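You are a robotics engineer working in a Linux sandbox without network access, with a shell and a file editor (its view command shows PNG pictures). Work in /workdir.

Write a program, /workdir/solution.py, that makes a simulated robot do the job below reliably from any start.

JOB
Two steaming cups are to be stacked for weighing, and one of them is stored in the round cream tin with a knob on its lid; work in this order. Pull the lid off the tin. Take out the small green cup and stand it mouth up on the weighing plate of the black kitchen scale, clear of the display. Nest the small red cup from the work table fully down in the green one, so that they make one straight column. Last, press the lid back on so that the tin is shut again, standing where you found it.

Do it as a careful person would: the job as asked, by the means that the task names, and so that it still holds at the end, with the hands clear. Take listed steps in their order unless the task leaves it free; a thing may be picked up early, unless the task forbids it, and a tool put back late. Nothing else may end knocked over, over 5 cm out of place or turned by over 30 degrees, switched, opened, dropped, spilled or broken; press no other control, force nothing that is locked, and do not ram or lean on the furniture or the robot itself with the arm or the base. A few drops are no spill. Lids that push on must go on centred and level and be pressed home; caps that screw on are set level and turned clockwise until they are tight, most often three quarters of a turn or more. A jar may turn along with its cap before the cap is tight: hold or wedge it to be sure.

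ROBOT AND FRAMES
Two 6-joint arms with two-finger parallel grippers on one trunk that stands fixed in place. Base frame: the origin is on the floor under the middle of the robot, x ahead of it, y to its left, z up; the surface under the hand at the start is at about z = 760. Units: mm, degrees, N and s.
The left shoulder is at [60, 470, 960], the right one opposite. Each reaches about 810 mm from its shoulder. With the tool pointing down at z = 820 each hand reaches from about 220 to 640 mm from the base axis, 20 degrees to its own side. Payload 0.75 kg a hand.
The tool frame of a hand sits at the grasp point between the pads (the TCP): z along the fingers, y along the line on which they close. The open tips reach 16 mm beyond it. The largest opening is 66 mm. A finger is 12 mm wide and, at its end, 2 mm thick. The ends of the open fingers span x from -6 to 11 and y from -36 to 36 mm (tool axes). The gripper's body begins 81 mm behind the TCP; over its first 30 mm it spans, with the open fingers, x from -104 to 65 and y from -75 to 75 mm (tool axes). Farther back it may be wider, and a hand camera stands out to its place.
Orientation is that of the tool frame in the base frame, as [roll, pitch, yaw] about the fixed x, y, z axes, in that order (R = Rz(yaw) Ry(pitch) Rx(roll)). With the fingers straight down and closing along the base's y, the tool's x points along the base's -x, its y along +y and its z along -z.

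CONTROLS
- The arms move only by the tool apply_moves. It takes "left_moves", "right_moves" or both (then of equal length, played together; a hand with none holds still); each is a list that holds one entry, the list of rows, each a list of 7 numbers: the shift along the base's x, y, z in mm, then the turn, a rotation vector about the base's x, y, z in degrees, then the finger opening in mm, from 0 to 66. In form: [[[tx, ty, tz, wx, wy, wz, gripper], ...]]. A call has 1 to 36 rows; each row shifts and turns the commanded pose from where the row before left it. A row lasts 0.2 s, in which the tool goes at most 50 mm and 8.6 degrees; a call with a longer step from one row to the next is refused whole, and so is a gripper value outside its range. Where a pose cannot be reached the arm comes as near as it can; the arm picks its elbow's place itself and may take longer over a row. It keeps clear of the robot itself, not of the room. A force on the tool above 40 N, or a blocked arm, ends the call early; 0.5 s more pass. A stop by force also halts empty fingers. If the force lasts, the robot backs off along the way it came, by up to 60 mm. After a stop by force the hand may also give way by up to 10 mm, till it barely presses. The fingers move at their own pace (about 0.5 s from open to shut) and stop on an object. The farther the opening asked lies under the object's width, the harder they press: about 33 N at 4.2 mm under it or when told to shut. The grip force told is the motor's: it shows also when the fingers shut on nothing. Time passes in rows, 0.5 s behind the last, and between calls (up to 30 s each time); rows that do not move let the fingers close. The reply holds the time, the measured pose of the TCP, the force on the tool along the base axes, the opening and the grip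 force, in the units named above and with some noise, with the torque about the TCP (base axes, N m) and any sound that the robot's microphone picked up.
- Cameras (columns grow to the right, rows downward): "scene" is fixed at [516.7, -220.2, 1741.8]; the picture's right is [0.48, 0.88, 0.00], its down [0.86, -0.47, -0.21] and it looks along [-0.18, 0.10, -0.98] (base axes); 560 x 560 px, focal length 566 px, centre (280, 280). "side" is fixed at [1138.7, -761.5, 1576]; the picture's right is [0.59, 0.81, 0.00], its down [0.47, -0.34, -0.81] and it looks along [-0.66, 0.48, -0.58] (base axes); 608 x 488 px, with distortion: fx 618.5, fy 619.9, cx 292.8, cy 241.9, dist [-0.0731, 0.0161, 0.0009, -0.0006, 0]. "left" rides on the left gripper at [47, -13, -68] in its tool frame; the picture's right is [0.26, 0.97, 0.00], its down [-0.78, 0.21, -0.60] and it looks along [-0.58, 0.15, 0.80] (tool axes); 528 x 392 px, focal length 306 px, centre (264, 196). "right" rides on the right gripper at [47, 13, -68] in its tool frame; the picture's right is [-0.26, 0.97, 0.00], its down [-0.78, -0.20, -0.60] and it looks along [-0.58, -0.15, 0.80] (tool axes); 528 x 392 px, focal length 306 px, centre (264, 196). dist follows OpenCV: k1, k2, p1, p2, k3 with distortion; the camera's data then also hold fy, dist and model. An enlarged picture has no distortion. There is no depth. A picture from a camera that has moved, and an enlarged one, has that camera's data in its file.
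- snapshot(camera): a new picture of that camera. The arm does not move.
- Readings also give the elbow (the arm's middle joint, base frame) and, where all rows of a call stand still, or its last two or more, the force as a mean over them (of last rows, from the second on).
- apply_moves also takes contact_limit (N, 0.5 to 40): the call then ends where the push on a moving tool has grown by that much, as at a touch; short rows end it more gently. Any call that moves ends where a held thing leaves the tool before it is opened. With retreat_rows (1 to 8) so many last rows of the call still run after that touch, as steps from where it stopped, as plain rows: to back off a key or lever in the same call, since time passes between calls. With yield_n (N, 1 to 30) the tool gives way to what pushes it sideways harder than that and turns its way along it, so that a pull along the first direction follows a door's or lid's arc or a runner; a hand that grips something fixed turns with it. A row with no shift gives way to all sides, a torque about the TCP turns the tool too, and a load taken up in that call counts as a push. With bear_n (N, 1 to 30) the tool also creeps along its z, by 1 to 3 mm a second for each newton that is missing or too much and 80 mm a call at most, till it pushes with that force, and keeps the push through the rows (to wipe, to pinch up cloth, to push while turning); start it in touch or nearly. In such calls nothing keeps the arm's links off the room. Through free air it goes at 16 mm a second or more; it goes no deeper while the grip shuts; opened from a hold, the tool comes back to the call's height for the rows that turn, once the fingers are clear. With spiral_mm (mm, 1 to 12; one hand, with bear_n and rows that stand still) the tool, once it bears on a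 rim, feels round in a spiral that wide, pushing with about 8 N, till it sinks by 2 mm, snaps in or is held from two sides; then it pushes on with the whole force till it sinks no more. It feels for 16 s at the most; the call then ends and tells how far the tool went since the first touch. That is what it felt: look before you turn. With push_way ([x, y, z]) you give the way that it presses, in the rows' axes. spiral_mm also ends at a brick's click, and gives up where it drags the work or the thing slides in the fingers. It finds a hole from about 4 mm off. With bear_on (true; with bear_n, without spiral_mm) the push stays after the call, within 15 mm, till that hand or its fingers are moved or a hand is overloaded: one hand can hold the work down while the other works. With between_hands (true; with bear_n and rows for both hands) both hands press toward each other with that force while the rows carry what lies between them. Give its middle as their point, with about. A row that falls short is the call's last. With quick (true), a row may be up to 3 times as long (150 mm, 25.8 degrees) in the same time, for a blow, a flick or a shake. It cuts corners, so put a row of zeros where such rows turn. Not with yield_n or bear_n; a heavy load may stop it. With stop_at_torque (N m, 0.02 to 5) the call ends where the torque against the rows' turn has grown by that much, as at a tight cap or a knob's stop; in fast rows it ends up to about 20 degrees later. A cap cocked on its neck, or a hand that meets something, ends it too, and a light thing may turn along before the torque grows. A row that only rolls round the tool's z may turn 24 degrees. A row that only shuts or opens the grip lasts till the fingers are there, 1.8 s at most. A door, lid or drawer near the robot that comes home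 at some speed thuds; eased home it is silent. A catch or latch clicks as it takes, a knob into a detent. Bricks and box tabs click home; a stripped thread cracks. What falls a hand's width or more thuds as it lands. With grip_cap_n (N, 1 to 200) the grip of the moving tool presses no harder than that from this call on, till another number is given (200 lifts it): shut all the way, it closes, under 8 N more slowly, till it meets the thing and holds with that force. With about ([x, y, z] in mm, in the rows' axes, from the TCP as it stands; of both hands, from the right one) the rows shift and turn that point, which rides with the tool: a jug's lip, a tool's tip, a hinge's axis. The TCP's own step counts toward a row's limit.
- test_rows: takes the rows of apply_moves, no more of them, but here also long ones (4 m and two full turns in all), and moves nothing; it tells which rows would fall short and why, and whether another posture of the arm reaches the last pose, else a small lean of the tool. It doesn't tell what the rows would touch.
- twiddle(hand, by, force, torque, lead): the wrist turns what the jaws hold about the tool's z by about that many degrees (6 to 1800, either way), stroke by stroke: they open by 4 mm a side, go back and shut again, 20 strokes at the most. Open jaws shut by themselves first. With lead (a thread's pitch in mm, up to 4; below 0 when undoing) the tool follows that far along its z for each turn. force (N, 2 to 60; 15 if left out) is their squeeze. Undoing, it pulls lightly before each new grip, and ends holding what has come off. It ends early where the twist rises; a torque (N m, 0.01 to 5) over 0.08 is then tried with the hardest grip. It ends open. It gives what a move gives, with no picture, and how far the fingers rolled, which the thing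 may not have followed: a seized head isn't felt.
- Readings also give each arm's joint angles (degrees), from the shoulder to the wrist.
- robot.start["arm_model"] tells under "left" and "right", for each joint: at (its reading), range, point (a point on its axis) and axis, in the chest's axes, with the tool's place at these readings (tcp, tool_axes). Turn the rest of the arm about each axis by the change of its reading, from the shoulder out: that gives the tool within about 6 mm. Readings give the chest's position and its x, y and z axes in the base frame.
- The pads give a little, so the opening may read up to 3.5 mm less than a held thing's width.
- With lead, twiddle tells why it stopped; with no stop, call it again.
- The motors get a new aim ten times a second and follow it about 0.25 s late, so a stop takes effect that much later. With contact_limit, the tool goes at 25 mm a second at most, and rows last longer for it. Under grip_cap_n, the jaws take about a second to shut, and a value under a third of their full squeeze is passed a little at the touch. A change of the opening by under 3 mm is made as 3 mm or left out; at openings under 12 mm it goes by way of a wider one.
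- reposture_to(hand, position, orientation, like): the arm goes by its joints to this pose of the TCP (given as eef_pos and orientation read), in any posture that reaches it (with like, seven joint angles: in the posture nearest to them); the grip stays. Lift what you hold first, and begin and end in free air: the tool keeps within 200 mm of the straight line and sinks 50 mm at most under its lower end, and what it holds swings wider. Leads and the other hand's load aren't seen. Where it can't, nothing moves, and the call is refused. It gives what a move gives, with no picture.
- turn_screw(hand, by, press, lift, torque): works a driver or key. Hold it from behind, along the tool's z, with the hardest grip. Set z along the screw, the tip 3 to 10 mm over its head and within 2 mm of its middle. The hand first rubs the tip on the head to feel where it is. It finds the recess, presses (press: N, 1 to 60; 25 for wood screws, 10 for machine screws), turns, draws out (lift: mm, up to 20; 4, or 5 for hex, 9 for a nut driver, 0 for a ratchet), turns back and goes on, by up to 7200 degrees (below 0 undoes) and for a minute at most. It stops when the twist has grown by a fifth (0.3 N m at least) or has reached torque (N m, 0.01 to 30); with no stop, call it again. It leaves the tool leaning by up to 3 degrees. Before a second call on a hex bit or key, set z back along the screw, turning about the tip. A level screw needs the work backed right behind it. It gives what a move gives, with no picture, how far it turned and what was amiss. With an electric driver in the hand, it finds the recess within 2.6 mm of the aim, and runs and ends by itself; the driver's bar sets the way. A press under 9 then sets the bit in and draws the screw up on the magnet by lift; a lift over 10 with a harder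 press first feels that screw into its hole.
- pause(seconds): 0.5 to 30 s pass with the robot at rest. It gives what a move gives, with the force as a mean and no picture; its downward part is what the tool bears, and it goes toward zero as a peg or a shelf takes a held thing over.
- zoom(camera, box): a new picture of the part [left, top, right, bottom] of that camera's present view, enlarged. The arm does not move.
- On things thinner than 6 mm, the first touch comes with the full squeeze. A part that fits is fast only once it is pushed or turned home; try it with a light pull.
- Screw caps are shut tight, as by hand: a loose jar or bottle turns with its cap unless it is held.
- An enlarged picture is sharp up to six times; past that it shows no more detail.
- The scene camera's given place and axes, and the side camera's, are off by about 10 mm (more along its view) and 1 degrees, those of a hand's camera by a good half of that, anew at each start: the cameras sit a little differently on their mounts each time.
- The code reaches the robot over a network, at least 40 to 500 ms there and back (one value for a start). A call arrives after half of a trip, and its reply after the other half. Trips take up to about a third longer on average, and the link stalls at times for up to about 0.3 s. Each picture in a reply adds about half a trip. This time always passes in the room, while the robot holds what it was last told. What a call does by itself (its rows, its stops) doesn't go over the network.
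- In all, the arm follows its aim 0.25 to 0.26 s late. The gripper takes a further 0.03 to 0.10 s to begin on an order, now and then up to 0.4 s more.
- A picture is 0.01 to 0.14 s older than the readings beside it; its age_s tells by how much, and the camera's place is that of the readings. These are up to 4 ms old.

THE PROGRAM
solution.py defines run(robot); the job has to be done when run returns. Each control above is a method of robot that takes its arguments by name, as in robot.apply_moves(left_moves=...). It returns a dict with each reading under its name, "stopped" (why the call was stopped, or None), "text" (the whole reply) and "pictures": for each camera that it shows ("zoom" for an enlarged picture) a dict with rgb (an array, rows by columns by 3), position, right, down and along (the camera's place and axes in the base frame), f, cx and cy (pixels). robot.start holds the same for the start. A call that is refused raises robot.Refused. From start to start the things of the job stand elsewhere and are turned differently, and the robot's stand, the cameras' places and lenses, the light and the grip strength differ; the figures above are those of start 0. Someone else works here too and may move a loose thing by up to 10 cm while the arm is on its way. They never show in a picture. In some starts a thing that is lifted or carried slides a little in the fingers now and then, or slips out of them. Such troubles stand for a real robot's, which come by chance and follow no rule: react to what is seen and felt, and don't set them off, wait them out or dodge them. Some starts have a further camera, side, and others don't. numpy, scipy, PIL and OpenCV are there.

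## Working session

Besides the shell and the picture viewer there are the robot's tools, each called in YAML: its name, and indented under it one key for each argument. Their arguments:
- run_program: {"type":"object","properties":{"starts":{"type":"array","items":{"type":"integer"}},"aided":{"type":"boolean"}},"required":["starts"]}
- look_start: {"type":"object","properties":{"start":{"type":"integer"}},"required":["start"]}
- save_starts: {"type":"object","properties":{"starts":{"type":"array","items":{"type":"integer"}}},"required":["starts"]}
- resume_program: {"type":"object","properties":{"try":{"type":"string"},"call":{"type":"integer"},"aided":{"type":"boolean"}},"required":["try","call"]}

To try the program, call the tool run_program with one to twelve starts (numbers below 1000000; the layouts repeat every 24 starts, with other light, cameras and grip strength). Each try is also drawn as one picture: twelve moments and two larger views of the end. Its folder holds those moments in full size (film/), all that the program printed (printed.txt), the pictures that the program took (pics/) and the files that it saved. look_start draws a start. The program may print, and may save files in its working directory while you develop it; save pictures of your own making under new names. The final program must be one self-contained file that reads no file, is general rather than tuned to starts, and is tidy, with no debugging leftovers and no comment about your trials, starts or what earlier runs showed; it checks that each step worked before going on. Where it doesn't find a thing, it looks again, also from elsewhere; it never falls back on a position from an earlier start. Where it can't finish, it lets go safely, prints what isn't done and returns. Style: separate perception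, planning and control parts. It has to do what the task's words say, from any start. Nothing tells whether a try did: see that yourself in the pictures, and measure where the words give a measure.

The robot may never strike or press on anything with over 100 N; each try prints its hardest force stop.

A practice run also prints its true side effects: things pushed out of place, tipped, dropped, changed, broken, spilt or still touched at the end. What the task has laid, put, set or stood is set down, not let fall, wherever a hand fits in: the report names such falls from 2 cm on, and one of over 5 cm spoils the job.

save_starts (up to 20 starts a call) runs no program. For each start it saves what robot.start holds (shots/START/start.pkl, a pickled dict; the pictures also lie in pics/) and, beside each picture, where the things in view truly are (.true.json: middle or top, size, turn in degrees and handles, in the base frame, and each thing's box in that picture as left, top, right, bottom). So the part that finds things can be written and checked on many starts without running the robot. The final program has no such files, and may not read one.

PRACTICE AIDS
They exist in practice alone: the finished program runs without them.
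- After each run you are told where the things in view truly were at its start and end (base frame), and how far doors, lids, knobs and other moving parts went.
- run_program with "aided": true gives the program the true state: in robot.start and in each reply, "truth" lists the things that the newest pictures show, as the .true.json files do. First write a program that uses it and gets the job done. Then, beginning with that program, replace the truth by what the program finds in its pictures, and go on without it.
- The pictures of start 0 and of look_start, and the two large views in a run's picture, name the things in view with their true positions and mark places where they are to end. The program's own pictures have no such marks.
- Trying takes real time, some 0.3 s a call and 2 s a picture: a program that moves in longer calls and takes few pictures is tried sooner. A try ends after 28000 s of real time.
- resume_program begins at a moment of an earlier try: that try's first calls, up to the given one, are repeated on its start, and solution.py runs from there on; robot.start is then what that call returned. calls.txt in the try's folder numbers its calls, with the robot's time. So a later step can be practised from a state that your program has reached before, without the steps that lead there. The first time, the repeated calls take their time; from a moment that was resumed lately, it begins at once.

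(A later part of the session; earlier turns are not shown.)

run_program:
  starts: [64,65,66,67,68,69,70,71,72,73,74,85]
  aided: true

```text
start 64: the program ran to its end; ended at 306 s after 218 calls; force stops 0; side effects: none; picture: runs/042_start64/film.png
truly, at the start (base frame, mm): sample tin middle [450.0, -72.0, 800.0], turned -90.0 degrees; kitchen scale pan top [468.0, 128.0, 778.0], turned -90.0 degrees; steaming cup middle [472.0, 273.0, 775.0], turned 161.0 degrees; lid middle [450.0, -72.0, 848.0], turned -90.0 degrees; kitchen scale tare button middle [364.0, 73.0, 779.0], slid to -0.0 (shut 0.0, open 2.0); kitchen scale middle [450.0, 128.0, 769.0], turned -90.0 degrees; raw noodle nest middle [317.0, 505.0, 769.0]
truly, at the end (base frame, mm): sample tin middle [455.0, -63.0, 800.0], turned -90.0 degrees; steaming cup middle [477.0, 119.0, 793.0], turned -113.0 degrees; kitchen scale pan top [468.0, 128.0, 778.0], turned -90.0 degrees; steaming cup middle [477.0, 119.0, 805.0], turned 179.0 degrees; cup top [477.0, 119.0, 782.0], turned -113.0 degrees; raw noodle nest middle [317.0, 505.0, 769.0]; raw noodle nest middle [257.0, 563.0, 769.0]; noodle press barrel middle [405.0, 605.0, 799.0], turned -127.0 degrees; die cap middle [370.0, 632.0, 797.0], turned -127.0 degrees; noodle press plunger middle [440.0, 578.0, 800.0], turned -127.0 degrees; mesh steaming mat middle [355.0, 606.0, 767.0], its own corners [[271.0, 757.0, 774.0], [219.0, 494.0, 774.0], [490.0, 512.0, 765.0], [494.0, 744.0, 773.0]], 100% lying open; bamboo tray middle [376.0, 599.0, 765.0], turned -57.0 degrees; raw noodle nest middle [351.0, 627.0, 768.0]; raw noodle nest middle [273.0, 664.0, 769.0]; raw noodle nest middle [340.0, 722.0, 770.0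]; raw noodle nest middle [433.0, 721.0, 770.0]
truly, parts that move: kitchen scale tare button slides from 0 (shut) to 2 (open) mm: -0 at the start, -0 to -0 on the way, -0 at the end; dial turns from 0 (shut) to 355 (open) degrees: 0 at the start, 0 to 0 on the way, 0 at the end
The job is done.

start 65: the program ran to its end; ended at 317 s after 187 calls; force stops 0; side effects: none; picture: runs/042_start65/film.png
truly, at the start (base frame, mm): sample tin middle [450.0, -274.0, 800.0], turned -90.0 degrees; kitchen scale pan top [468.0, -74.0, 778.0], turned -90.0 degrees; steaming cup middle [430.0, 112.0, 775.0], turned 28.0 degrees; kitchen scale middle [450.0, -74.0, 769.0], turned -90.0 degrees; kitchen scale tare button middle [364.0, -129.0, 779.0], slid to -0.0 (shut 0.0, open 2.0); lid middle [450.0, -274.0, 848.0], turned -90.0 degrees
truly, at the end (base frame, mm): sample tin middle [452.0, -273.0, 800.0], turned -90.0 degrees; steaming cup middle [468.0, -75.0, 793.0], turned -66.0 degrees; kitchen scale pan top [468.0, -74.0, 778.0], turned -90.0 degrees; steaming cup middle [468.0, -75.0, 804.0], turned -29.0 degrees; cup top [468.0, -75.0, 782.0], turned -66.0 degrees; die cap middle [370.0, 582.0, 797.0], turned -127.0 degrees; noodle press barrel middle [405.0, 555.0, 799.0], turned -127.0 degrees; raw noodle nest middle [317.0, 455.0, 769.0]; raw noodle nest middle [257.0, 513.0, 769.0]; noodle press plunger middle [440.0, 528.0, 800.0], turned -127.0 degrees; raw noodle nest middle [351.0, 577.0, 768.0]; mesh steaming mat middle [355.0, 556.0, 767.0], its own corners [[271.0, 707.0, 774.0], [219.0, 444.0, 774.0], [490.0, 462.0, 765.0], [494.0, 694.0, 773.0]], 100% lying open; bamboo tray middle [376.0, 549.0, 765.0],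 turned -57.0 degrees; lid middle [452.0, -273.0, 848.0], turned -89.0 degrees; raw noodle nest middle [273.0, 614.0, 769.0]; raw noodle nest middle [340.0, 672.0, 770.0]
truly, parts that move: kitchen scale tare button slides from 0 (shut) to 2 (open) mm: -0 at the start, -0 to -0 on the way, -0 at the end
stopped in row 3 (right hand): the held thing left the tool; the commanded pose i | The job is done.

start 66: the program ran to its end; ended at 237 s after 176 calls; force stops 0; side effects: none; picture: runs/042_start66/film.png
truly, at the start (base frame, mm): sample tin middle [500.0, -324.0, 800.0], turned -90.0 degrees; kitchen scale pan top [518.0, -124.0, 778.0], turned -90.0 degrees; steaming cup middle [459.0, 85.0, 775.0], turned 161.0 degrees; lid middle [500.0, -324.0, 848.0], turned -90.0 degrees; kitchen scale tare button middle [414.0, -179.0, 779.0], slid to -0.0 (shut 0.0, open 2.0); kitchen scale middle [500.0, -124.0, 769.0], turned -90.0 degrees
truly, at the end (base frame, mm): sample tin middle [502.0, -324.0, 800.0], turned -90.0 degrees; steaming cup middle [519.0, -122.0, 793.0], turned -69.0 degrees; kitchen scale pan top [518.0, -124.0, 778.0], turned -90.0 degrees; steaming cup middle [519.0, -122.0, 804.0], turned 101.0 degrees; cup top [519.0, -122.0, 782.0], turned -69.0 degrees; raw noodle nest middle [307.0, 513.0, 769.0]; raw noodle nest middle [367.0, 455.0, 769.0]; die cap middle [420.0, 582.0, 797.0], turned -127.0 degrees; noodle press barrel middle [455.0, 555.0, 799.0], turned -127.0 degrees; raw noodle nest middle [323.0, 614.0, 769.0]; raw noodle nest middle [401.0, 577.0, 768.0]; lid middle [502.0, -324.0, 848.0], turned -90.0 degrees; mesh steaming mat middle [405.0, 556.0, 767.0], its own corners [[321.0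, 707.0, 774.0], [269.0, 444.0, 774.0], [540.0, 462.0, 765.0], [544.0, 694.0, 773.0]], 100% lying open; bamboo tray middle [426.0, 549.0, 765.0], turned -57.0 degrees; noodle press plunger middle [490.0, 528.0, 800.0], turned -127.0 degrees; raw noodle nest middle [390.0, 672.0, 770.0]
truly, parts that move: kitchen scale tare button slides from 0 (shut) to 2 (open) mm: -0 at the start, -0 to -0 on the way, -0 at the end; dial turns from 0 (shut) to 355 (open) degrees: 0 at the start, 0 to 0 on the way, 0 at the end
The job is done.

start 67: the program ran to its end; ended at 235 s after 174 calls; force stops 0; side effects: none; picture: runs/042_start67/film.png
truly, at the start (base frame, mm): sample tin middle [448.0, -210.0, 800.0], turned -90.0 degrees; kitchen scale pan top [466.0, -10.0, 778.0], turned -90.0 degrees; steaming cup middle [420.0, 171.0, 775.0], turned 96.0 degrees; lid middle [448.0, -210.0, 848.0], turned -90.0 degrees; kitchen scale tare button middle [362.0, -65.0, 779.0], slid to -0.0 (shut 0.0, open 2.0); kitchen scale middle [448.0, -10.0, 769.0], turned -90.0 degrees; raw noodle nest middle [367.0, 405.0, 769.0]
truly, at the end (base frame, mm): sample tin middle [449.0, -208.0, 800.0], turned -90.0 degrees; steaming cup middle [466.0, -8.0, 793.0], turned -50.0 degrees; kitchen scale pan top [466.0, -10.0, 778.0], turned -90.0 degrees; steaming cup middle [466.0, -8.0, 803.0], turned 166.0 degrees; cup top [466.0, -8.0, 782.0], turned -50.0 degrees; raw noodle nest middle [367.0, 405.0, 769.0]; noodle press barrel middle [455.0, 505.0, 799.0], turned -127.0 degrees; mesh steaming mat middle [405.0, 506.0, 767.0], its own corners [[321.0, 657.0, 774.0], [269.0, 394.0, 774.0], [539.0, 412.0, 765.0], [543.0, 644.0, 773.0]], 100%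 lying open; bamboo tray middle [426.0, 499.0, 765.0], turned -57.0 degrees; noodle press plunger middle [489.0, 478.0, 800.0], turned -127.0 degrees; lid middle [449.0, -208.0, 847.0], turned -91.0 degrees
truly, parts that move: kitchen scale tare button slides from 0 (shut) to 2 (open) mm: -0 at the start, -0 to -0 on the way, -0 at the end; dial turns from 0 (shut) to 355 (open) degrees: 0 at the start, 0 to 0 on the way, 0 at the end
The job is done.

start 68: the program ran to its end; ended at 370 s after 240 calls; force stops 0; side effects: none; picture: runs/042_start68/film.png
truly, at the start (base frame, mm): sample tin middle [450.0, -282.0, 800.0], turned -90.0 degrees; kitchen scale pan top [468.0, -82.0, 778.0], turned -90.0 degrees; steaming cup middle [527.0, 79.0, 775.0], turned 35.0 degrees; lid middle [450.0, -282.0, 848.0], turned -90.0 degrees; kitchen scale tare button middle [364.0, -137.0, 779.0], slid to -0.0 (shut 0.0, open 2.0); kitchen scale middle [450.0, -82.0, 769.0], turned -90.0 degrees
truly, at the end (base frame, mm): sample tin middle [452.0, -282.0, 800.0], turned -90.0 degrees; steaming cup middle [467.0, -81.0, 793.0], turned -46.0 degrees; kitchen scale pan top [468.0, -82.0, 778.0], turned -90.0 degrees; steaming cup middle [467.0, -81.0, 804.0], turned -3.0 degrees; cup top [467.0, -81.0, 782.0], turned -46.0 degrees; die cap middle [370.0, 532.0, 797.0], turned -127.0 degrees; noodle press barrel middle [405.0, 505.0, 799.0], turned -127.0 degrees; raw noodle nest middle [257.0, 463.0, 769.0]; raw noodle nest middle [351.0, 527.0, 768.0]; mesh steaming mat middle [355.0, 506.0, 767.0], its own corners [[271.0, 657.0, 774.0], [219.0, 394.0, 774.0], [490.0, 412.0, 765.0], [494.0, 644.0, 773.0]], 100% lying open; raw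 noodle nest middle [273.0, 564.0, 769.0]; raw noodle nest middle [317.0, 405.0, 769.0]; lid middle [452.0, -282.0, 848.0], turned -90.0 degrees; noodle press plunger middle [440.0, 478.0, 800.0], turned -127.0 degrees; bamboo tray middle [376.0, 499.0, 765.0], turned -57.0 degrees; raw noodle nest middle [340.0, 622.0, 770.0]
truly, parts that move: kitchen scale tare button slides from 0 (shut) to 2 (open) mm: -0 at the start, -0 to -0 on the way, -0 at the end
stopped in row 5 (right hand): the held thing left the tool; the commanded pose i | stopped in row 6 (right hand): the held thing left the tool; the commanded pose i | The job is done.

start 69: the program ran to its end; ended at 358 s after 207 calls; force stops 0; side effects: none; picture: runs/042_start69/film.png
truly, at the start (base frame, mm): sample tin middle [449.0, -210.0, 800.0], turned -90.0 degrees; kitchen scale pan top [467.0, -10.0, 778.0], turned -90.0 degrees; steaming cup middle [401.0, 135.0, 775.0], turned 96.0 degrees; kitchen scale tare button middle [363.0, -65.0, 779.0], slid to -0.0 (shut 0.0, open 2.0); kitchen scale middle [449.0, -10.0, 769.0], turned -90.0 degrees; lid middle [449.0, -210.0, 848.0], turned -90.0 degrees; raw noodle nest middle [467.0, 405.0, 769.0]
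truly, at the end (base frame, mm): sample tin middle [450.0, -209.0, 800.0], turned -90.0 degrees; steaming cup middle [460.0, -9.0, 793.0], turned -123.0 degrees; kitchen scale pan top [467.0, -10.0, 778.0], turned -90.0 degrees; steaming cup middle [460.0, -9.0, 804.0], turned -176.0 degrees; cup top [460.0, -9.0, 782.0], turned -123.0 degrees; raw noodle nest middle [407.0, 463.0, 769.0]; raw noodle nest middle [423.0, 564.0, 769.0]; die cap middle [520.0, 532.0, 797.0], turned -127.0 degrees; raw noodle nest middle [467.0, 405.0, 769.0]; raw noodle nest middle [501.0, 527.0, 768.0]; lid middle [451.0, -209.0, 848.0], turned -91.0 degrees; mesh steaming mat middle [505.0, 506.0, 767.0], its own corners [[421.0, 657.0, 774.0], [369.0, 394.0, 774.0], [639.0, 412.0, 765.0], [643.0, 644.0, 773.0]], 100% lying open; bamboo tray middle [526.0, 499.0, 765.0], turned -57.0 degrees; noodle press barrel middle [555.0, 505.0, 799.0], turned -127.0 degrees; noodle press plunger middle [589.0, 478.0, 800.0], turned -127.0 degrees
truly, parts that move: kitchen scale tare button slides from 0 (shut) to 2 (open) mm: -0 at the start, -0 to -0 on the way, -0 at the end; dial turns from 0 (shut) to 355 (open) degrees: 0 at the start, 0 to 0 on the way, 0 at the end
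the green cup is not where it was stood | The job is done.

start 70: the program ran to its end; ended at 200 s after 159 calls; force stops 0; side effects: none; picture: runs/042_start70/film.png
truly, at the start (base frame, mm): sample tin middle [331.0, -360.0, 800.0], turned -90.0 degrees; kitchen scale pan top [349.0, -160.0, 778.0], turned -90.0 degrees; steaming cup middle [284.0, -23.0, 775.0], turned -89.0 degrees; kitchen scale middle [331.0, -160.0, 769.0], turned -90.0 degrees; lid middle [331.0, -360.0, 848.0], turned -90.0 degrees; kitchen scale tare button middle [245.0, -215.0, 779.0], slid to -0.0 (shut 0.0, open 2.0); raw noodle nest middle [317.0, 255.0, 769.0]; raw noodle nest middle [257.0, 313.0, 769.0]; noodle press plunger middle [439.0, 328.0, 800.0], turned -127.0 degrees; noodle press barrel middle [405.0, 355.0, 799.0], turned -127.0 degrees; bamboo tray middle [376.0, 349.0, 765.0], turned -57.0 degrees
truly, at the end (base frame, mm): sample tin middle [331.0, -359.0, 800.0], turned -90.0 degrees; steaming cup middle [356.0, -158.0, 793.0], turned -25.0 degrees; kitchen scale pan top [349.0, -160.0, 778.0], turned -90.0 degrees; steaming cup middle [356.0, -158.0, 804.0], turned -111.0 degrees; cup top [356.0, -158.0, 782.0], turned -25.0 degrees; lid middle [331.0, -359.0, 848.0], turned -91.0 degrees; die cap middle [370.0, 382.0, 797.0], turned -127.0 degrees; raw noodle nest middle [340.0, 472.0, 770.0]; raw noodle nest middle [273.0, 414.0, 769.0]; raw noodle nest middle [351.0, 377.0, 768.0]; raw noodle nest middle [432.0, 471.0, 770.0]; noodle press barrel middle [405.0, 355.0, 799.0], turned -127.0 degrees; mesh steaming mat middle [355.0, 356.0, 767.0], its own corners [[271.0, 507.0, 774.0], [219.0, 244.0, 774.0], [489.0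, 262.0, 765.0], [493.0, 494.0, 773.0]], 100% lying open; bamboo tray middle [376.0, 349.0, 765.0], turned -57.0 degrees; raw noodle nest middle [257.0, 313.0, 769.0]; noodle press plunger middle [439.0, 328.0, 800.0], turned -127.0 degrees
truly, parts that move: kitchen scale tare button slides from 0 (shut) to 2 (open) mm: -0 at the start, -0 to -0 on the way, -0 at the end; dial turns from 0 (shut) to 355 (open) degrees: 0 at the start, 0 to 0 on the way, 0 at the end
The job is done.

start 71: the program ran to its end; ended at 265 s after 170 calls; force stops 0; side effects: none; picture: runs/042_start71/film.png
truly, at the start (base frame, mm): sample tin middle [341.0, -110.0, 800.0], turned -90.0 degrees; kitchen scale pan top [359.0, 90.0, 778.0], turned -90.0 degrees; steaming cup middle [434.0, 279.0, 775.0], turned -142.0 degrees; kitchen scale middle [341.0, 90.0, 769.0], turned -90.0 degrees; kitchen scale tare button middle [255.0, 35.0, 779.0], slid to -0.0 (shut 0.0, open 2.0); lid middle [341.0, -110.0, 848.0], turned -90.0 degrees; raw noodle nest middle [317.0, 505.0, 769.0]
truly, at the end (base frame, mm): sample tin middle [345.0, -101.0, 800.0], turned -91.0 degrees; steaming cup middle [365.0, 85.0, 793.0], turned -13.0 degrees; kitchen scale pan top [359.0, 90.0, 778.0], turned -90.0 degrees; steaming cup middle [364.0, 85.0, 805.0], turned -165.0 degrees; cup top [365.0, 85.0, 782.0], turned -13.0 degrees; raw noodle nest middle [317.0, 505.0, 769.0]; noodle press barrel middle [405.0, 605.0, 799.0], turned -127.0 degrees; raw noodle nest middle [257.0, 563.0, 769.0]; die cap middle [370.0, 632.0, 797.0], turned -127.0 degrees; noodle press plunger middle [440.0, 578.0, 800.0], turned -127.0 degrees; mesh steaming mat middle [355.0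, 606.0, 767.0], its own corners [[271.0, 757.0, 774.0], [219.0, 494.0, 774.0], [490.0, 512.0, 765.0], [494.0, 744.0, 773.0]], 100% lying open; bamboo tray middle [376.0, 599.0, 765.0], turned -57.0 degrees; raw noodle nest middle [351.0, 627.0, 768.0]; raw noodle nest middle [273.0, 664.0, 769.0]; raw noodle nest middle [340.0, 722.0, 770.0]; raw noodle nest middle [433.0, 721.0, 770.0]
truly, parts that move: kitchen scale tare button slides from 0 (shut) to 2 (open) mm: -0 at the start, -0 to -0 on the way, -0 at the end; dial turns from 0 (shut) to 355 (open) degrees: 0 at the start, 0 to 0 on the way, 0 at the end
The job is done.

start 72: the program ran to its end; ended at 249 s after 170 calls; force stops 0; side effects: none; picture: runs/042_start72/film.png
truly, at the start (base frame, mm): sample tin middle [526.0, -360.0, 800.0], turned -90.0 degrees; kitchen scale pan top [544.0, -160.0, 778.0], turned -90.0 degrees; steaming cup middle [403.0, 39.0, 775.0], turned -106.0 degrees; lid middle [526.0, -360.0, 848.0], turned -90.0 degrees; kitchen scale tare button middle [440.0, -215.0, 779.0], slid to -0.0 (shut 0.0, open 2.0); kitchen scale middle [526.0, -160.0, 769.0], turned -90.0 degrees; raw noodle nest middle [317.0, 255.0, 769.0]; raw noodle nest middle [257.0, 313.0, 769.0]; noodle press plunger middle [439.0, 328.0, 800.0], turned -127.0 degrees; noodle press barrel middle [405.0, 355.0, 799.0], turned -127.0 degrees
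truly, at the end (base frame, mm): sample tin middle [528.0, -361.0, 800.0], turned -90.0 degrees; steaming cup middle [550.0, -156.0, 793.0], turned -80.0 degrees; kitchen scale pan top [544.0, -160.0, 778.0], turned -90.0 degrees; steaming cup middle [550.0, -156.0, 805.0], turned -149.0 degrees; cup top [550.0, -156.0, 782.0], turned -80.0 degrees; die cap middle [370.0, 382.0, 797.0], turned -127.0 degrees; raw noodle nest middle [340.0, 472.0, 770.0]; raw noodle nest middle [273.0, 414.0, 769.0]; raw noodle nest middle [351.0, 377.0, 768.0]; raw noodle nest middle [432.0, 471.0, 770.0]; lid middle [529.0, -361.0, 847.0], turned -89.0 degrees; noodle press barrel middle [405.0, 355.0, 799.0], turned -127.0 degrees; mesh steaming mat middle [355.0, 356.0, 767.0], its own corners [[271.0, 507.0, 774.0], [219.0, 244.0, 774.0], [489.0, 262.0, 765.0], [493.0, 494.0, 773.0]], 100% lying open; bamboo tray middle [376.0, 349.0, 765.0], turned -57.0 degrees; raw noodle nest middle [257.0, 313.0, 769.0]; noodle press plunger middle [439.0, 328.0, 800.0], turned -127.0 degrees
truly, parts that move: kitchen scale tare button slides from 0 (shut) to 2 (open) mm: -0 at the start, -0 to -0 on the way, -0 at the end
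The job is done.

start 73: the program ran to its end; ended at 224 s after 171 calls; force stops 0; side effects: none; picture: runs/042_start73/film.png
truly, at the start (base frame, mm): sample tin middle [546.0, -360.0, 800.0], turned -90.0 degrees; kitchen scale pan top [564.0, -160.0, 778.0], turned -90.0 degrees; steaming cup middle [495.0, 14.0, 775.0], turned -45.0 degrees; lid middle [546.0, -360.0, 848.0], turned -90.0 degrees; kitchen scale tare button middle [460.0, -215.0, 779.0], slid to -0.0 (shut 0.0, open 2.0); kitchen scale middle [546.0, -160.0, 769.0], turned -90.0 degrees; raw noodle nest middle [317.0, 255.0, 769.0]; noodle press plunger middle [439.0, 328.0, 800.0], turned -127.0 degrees; noodle press barrel middle [405.0, 355.0, 799.0], turned -127.0 degrees; raw noodle nest middle [257.0, 313.0, 769.0]; bamboo tray middle [376.0, 349.0, 765.0], turned -57.0 degrees; mesh steaming mat middle [355.0, 356.0, 767.0], its own corners [[271.0, 507.0, 774.0], [219.0, 244.0, 774.0], [490.0, 262.0, 765.0], [494.0, 494.0, 773.0]], 100% lying open; die cap middle [370.0, 382.0, 797.0], turned -127.0 degrees; raw noodle nest middle [351.0, 377.0, 768.0]
truly, at the end (base frame, mm): sample tin middle [556.0, -360.0, 800.0], turned -91.0 degrees; steaming cup middle [572.0, -158.0, 793.0], turned -95.0 degrees; kitchen scale pan top [564.0, -160.0, 778.0], turned -90.0 degrees; steaming cup middle [572.0, -158.0, 804.0], turned -82.0 degrees; cup top [572.0, -158.0, 782.0], turned -95.0 degrees; die cap middle [370.0, 382.0, 797.0], turned -127.0 degrees; raw noodle nest middle [340.0, 472.0, 770.0]; raw noodle nest middle [273.0, 414.0, 769.0]; raw noodle nest middle [351.0, 377.0, 768.0]; mesh steaming mat middle [355.0, 356.0, 767.0], its own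 corners [[271.0, 507.0, 774.0], [219.0, 244.0, 774.0], [490.0, 262.0, 765.0], [494.0, 494.0, 773.0]], 100% lying open; noodle press barrel middle [405.0, 355.0, 799.0], turned -127.0 degrees; bamboo tray middle [376.0, 349.0, 765.0], turned -57.0 degrees; raw noodle nest middle [257.0, 313.0, 769.0]; lid middle [556.0, -360.0, 848.0], turned -90.0 degrees; noodle press plunger middle [439.0, 328.0, 800.0], turned -127.0 degrees; raw noodle nest middle [317.0, 255.0, 769.0]
truly, parts that move: kitchen scale tare button slides from 0 (shut) to 2 (open) mm: -0 at the start, -0 to -0 on the way, -0 at the end
The job is done.

start 74: the program ran to its end; ended at 272 s after 169 calls; force stops 0; side effects: none; picture: runs/042_start74/film.png
truly, at the start (base frame, mm): sample tin middle [450.0, -245.0, 800.0], turned -90.0 degrees; kitchen scale pan top [468.0, -45.0, 778.0], turned -90.0 degrees; steaming cup middle [513.0, 185.0, 775.0], turned 84.0 degrees; kitchen scale tare button middle [364.0, -100.0, 779.0], slid to -0.0 (shut 0.0, open 2.0); lid middle [450.0, -245.0, 848.0], turned -90.0 degrees; kitchen scale middle [450.0, -45.0, 769.0], turned -90.0 degrees
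truly, at the end (base frame, mm): sample tin middle [453.0, -244.0, 800.0], turned -90.0 degrees; steaming cup middle [477.0, -42.0, 793.0], turned -72.0 degrees; kitchen scale pan top [468.0, -45.0, 778.0], turned -90.0 degrees; steaming cup middle [477.0, -42.0, 805.0], turned 133.0 degrees; cup top [477.0, -42.0, 782.0], turned -72.0 degrees; die cap middle [370.0, 582.0, 797.0], turned -127.0 degrees; noodle press barrel middle [405.0, 555.0, 799.0], turned -127.0 degrees; raw noodle nest middle [317.0, 455.0, 769.0]; raw noodle nest middle [257.0, 513.0, 769.0]; noodle press plunger middle [439.0, 528.0, 800.0], turned -127.0 degrees; raw noodle nest middle [351.0, 577.0, 768.0]; mesh steaming mat middle [355.0, 556.0, 767.0], its own corners [[271.0, 707.0, 774.0], [219.0, 444.0, 774.0], [489.0, 462.0, 765.0], [493.0, 694.0, 773.0]], 100% lying open; bamboo tray middle [376.0, 549.0, 765.0], turned -57.0 degrees; raw noodle nest middle [273.0, 614.0, 769.0]; lid middle [453.0, -244.0, 848.0], turned -90.0 degrees; raw noodle nest middle [340.0, 672.0, 770.0]
truly, parts that move: kitchen scale tare button slides from 0 (shut) to 2 (open) mm: -0 at the start, -0 to -0 on the way, -0 at the end
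The job is done.

start 85: the program ran to its end; ended at 230 s after 174 calls; force stops 0; side effects: none; picture: runs/042_start85/film.png
truly, at the start (base frame, mm): sample tin middle [440.0, -210.0, 800.0], turned -90.0 degrees; kitchen scale pan top [458.0, -10.0, 778.0], turned -90.0 degrees; steaming cup middle [437.0, 188.0, 775.0], turned 40.0 degrees; lid middle [440.0, -210.0, 848.0], turned -90.0 degrees; kitchen scale middle [440.0, -10.0, 769.0], turned -90.0 degrees; kitchen scale tare button middle [354.0, -65.0, 779.0], slid to -0.0 (shut 0.0, open 2.0); raw noodle nest middle [467.0, 405.0, 769.0]; raw noodle nest middle [407.0, 463.0, 769.0]
truly, at the end (base frame, mm): sample tin middle [440.0, -210.0, 800.0], turned -90.0 degrees; steaming cup middle [458.0, -5.0, 793.0], turned -81.0 degrees; kitchen scale pan top [458.0, -10.0, 778.0], turned -90.0 degrees; steaming cup middle [458.0, -5.0, 804.0], turned 103.0 degrees; cup top [458.0, -5.0, 782.0], turned -81.0 degrees; raw noodle nest middle [407.0, 463.0, 769.0]; raw noodle nest middle [467.0, 405.0, 769.0]; lid middle [440.0, -210.0, 848.0], turned -91.0 degrees; mesh steaming mat middle [505.0, 506.0, 767.0], its own corners [[421.0, 657.0, 774.0], [369.0, 394.0, 774.0], [640.0, 412.0, 765.0], [644.0, 644.0, 773.0]], 100% lying open; bamboo tray middle [526.0, 499.0, 765.0], turned -57.0 degrees; noodle press barrel middle [555.0, 505.0, 799.0], turned -127.0 degrees; noodle press plunger middle [590.0, 478.0, 800.0], turned -127.0 degrees
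truly, parts that move: kitchen scale tare button slides from 0 (shut) to 2 (open) mm: -0 at the start, -0 to -0 on the way, -0 at the end; dial turns from 0 (shut) to 355 (open) degrees: 0 at the start, 0 to 0 on the way, 0 at the end
The job is done.
```

```bash
cd /workdir; cat > dev/marg.py <<'E'
import glob,re,sys,collections,numpy as np
M=collections.defaultdict(list)
for f in sorted(sum((glob.glob(f'/workdir/runs/{r}_*/dbg.txt') for r in sys.argv[1:]),[])):
    tag='';by={};s=f.split('/')[-2]
    for l in open(f):
        m=re.match(r' #\d+ t=\d+ (\w+)',l)
        if m: tag=m.group(1)
        m=re.match(r'\s+fit #(\d+) (\w+) .* (\d\.\d\d) (\d\.\d\d)',l)
        if m:
            k=(m.group(1),m.group(2)); by[k]=max(by.get(k,(0,)),(float(m.group(4)),tag))
        m=re.match(r"\s+scale #(\d+) .*?(None|\d\.\d\d)'?\)?$",l)
        if m: M['scale'].append((0 if m.group(2)=='None' else float(m.group(2)),s[9:]))
    for (n,name),(a,tag) in by.items(): M[name+' '+tag].append((a,s[9:]+'#'+n))
for k,v in sorted(M.items()): v.sort(); print(k,len(v),'med',v[len(v)//2][0],v[:4])
E
python dev/marg.py 042; for s in 65 68 69; do echo == $s; grep -A1 -E "^Setback|^#|tip_up|turn_over" runs/042_start$s/dbg.txt | grep -E "^Setback|^#|tip_up|turn_over" | cut -c1-70 | tr '\n' ';'; done; grep -B12 -A8 "Setback" runs/042_start69/dbg.txt | cut -c1-170
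```

```text
green locate 43 med 0.92 [(0.59, '64#110'), (0.67, '64#100'), (0.67, '64#102'), (0.68, '64#104')]
green locate_tin 49 med 0.81 [(0.56, '67#66'), (0.6, '68#60'), (0.62, '71#62'), (0.63, '72#62')]
green lower_into_green 28 med 0.84 [(0.75, '72#112'), (0.76, '65#105'), (0.78, '64#152'), (0.78, '68#139')]
green set_down 13 med 0.69 [(0.57, '74#68'), (0.58, '64#113'), (0.63, '72#66'), (0.64, '69#66')]
lid locate 76 med 0.81 [(0.63, '64#10'), (0.65, '72#10'), (0.65, '73#10'), (0.67, '69#206')]
lid seat_lid 11 med 0.75 [(0.67, '73#151'), (0.7, '74#153'), (0.72, '66#158'), (0.73, '69#189')]
lid set_down 12 med 0.83 [(0.74, '67#32'), (0.75, '68#28'), (0.77, '69#30'), (0.79, '72#30')]
lid take_lid 103 med 0.83 [(0.65, '66#28'), (0.69, '69#181'), (0.7, '67#145'), (0.7, '69#26')]
red locate 83 med 0.78 [(0.53, '72#102'), (0.55, '85#109'), (0.59, '73#108'), (0.6, '69#146')]
red lower_into_green 38 med 0.73 [(0.56, '64#152'), (0.6, '68#143'), (0.62, '64#156'), (0.65, '68#139')]
red recover 1 med 0.75 [(0.75, '69#109')]
red set_down 2 med 0.87 [(0.47, '69#112'), (0.87, '68#108')]
scale 26 med 0.85 [(0.56, '69'), (0.58, '69'), (0.62, '69'), (0.64, '70')]
tin locate 26 med 0.94 [(0.84, '69#170'), (0.88, '66#50'), (0.88, '70#49'), (0.88, '85#52')]
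tin locate_tin 26 med 0.93 [(0.85, '67#136'), (0.87, '64#174'), (0.88, '72#50'), (0.89, '66#133')]
== 65
#0 t=0 open_tin;#38 t=64 open_tin;#40 t=66 place_green;#72 t=122 place_green;#76 t=129 nest_red;Setback: stopped in row 3 (right hand): the held thing left the tool; ;#111 t=196 nest_red;#145 t=246 shut_tin;#184 t=312 shut_tin;== 68
#0 t=0 open_tin;#38 t=60 open_tin;#40 t=62 place_green;#74 t=116 place_green;#78 t=122 nest_red;#119 t=186 nest_red;#152 t=238 shut_tin;Setback: stopped in row 5 (right hand): the held thing left the tool; ;#176 t=277 shut_tin;Setback: stopped in row 6 (right hand): the held thing left the tool; ;#199 t=309 shut_tin;#237 t=365 shut_tin;== 69
#0 t=0 open_tin;#40 t=68 open_tin;#42 t=70 place_green;#76 t=129 place_green;#80 t=138 nest_red;Setback: the green cup is not where it was stood;#109 t=187 place_green;#129 t=226 nest_red;#164 t=282 shut_tin;#204 t=351 shut_tin;   at [400.8 134.4 791.2] /0.3 left skew [3.4 0.1 0. ]  tin[449,-210,800] cup[461,-6,793] cup[401,135,775] ale[449,-10,769] lid[490,-427,782]
     fit #95 red [404.2 131.8 787.1] d [ 3.4 -2.6 -4.1] ax [-2.1 -0. ] /2 0.82 0.66 
     fit #95 red [404.2 131.8 787.1] d [-0. -0.  0.] ax [-2.4 -0. ] /2 0.81 0.64 
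     fit #97 red [403.8 132.2 788.8] d [-0.1  0.4 -0.5] ax [-1.  0.] /1 0.81 0.68 
     fit #97 red [403.8 132.1 788.7] d [ 0. -0. -0.] ax [-1.1  0.1] /1 0.81 0.67 
     fit #103 red [405.  131.9 814.9] d [ 0.8 -1.7 -1.4] ax [-0.3  0.4] /0 0.60 0.57 
     fit #103 red [405.  131.8 814.8] d [ 0.8 -1.7 -1.4] ax [-0.3  0.4] /1 0.60 0.63 
   load [  0.7 -25.7  18. ] [ -0.1 -21.6] w 3.9 tin[449,-210,800] cup[461,-6,793] cup[403,135,801]/1 ale[449,-10,769] lid[490,-427,782]
 #103 t=176 lower_into_green left
     fit #107 red [488.4 -22.5 857.4] d [ 0.3 -0.1 -0.8] ax [ 1.2 -0.1] /1 0.61 0.73 
     fit #107 red [488.5 -22.6 857.2] d [ 0.5 -0.1 -1. ] ax [ 1.2 -0. ] /1 0.61 0.71 
   load [  0.5 -25.6  18.8] [ -1.3 -22. ] w 3.9 tin[449,-210,800] cup[461,-6,793] cup[487,-24,846]/1 ale[449,-10,769] lid[490,-427,782]
Setback: the green cup is not where it was stood
 #107 t=184 recover
     fit #109 red [487.6 -22.9 872.1] d [ 0.2 -0.1 -0.1] ax [ 1.3 -0.2] /1 0.61 0.71 
     fit #109 red [487.6 -22.9 872.2] d [ 0.2 -0.1 -0.1] ax [ 1.3 -0.2] /1 0.61 0.75 
   load [  0.4 -25.7  19. ] [ -1.1 -22.1] w 3.9 tin[449,-210,800] cup[461,-6,793] cup[486,-24,861]/1 ale[449,-10,769] lid[490,-427,782]
#109 t=187 place_green
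 #109 t=187 set_down left
     fit #112 red [404.6 132.5 832.6] d [0.1 0.2 0.4] ax [-0.3  0.3] /0 0.61 0.47 BAD
     fit #112 red [404.6 132.5 832.6] d [0.1 0.2 0.4] ax [-0.1  0.1] /0 0.61 0.45 BAD
```

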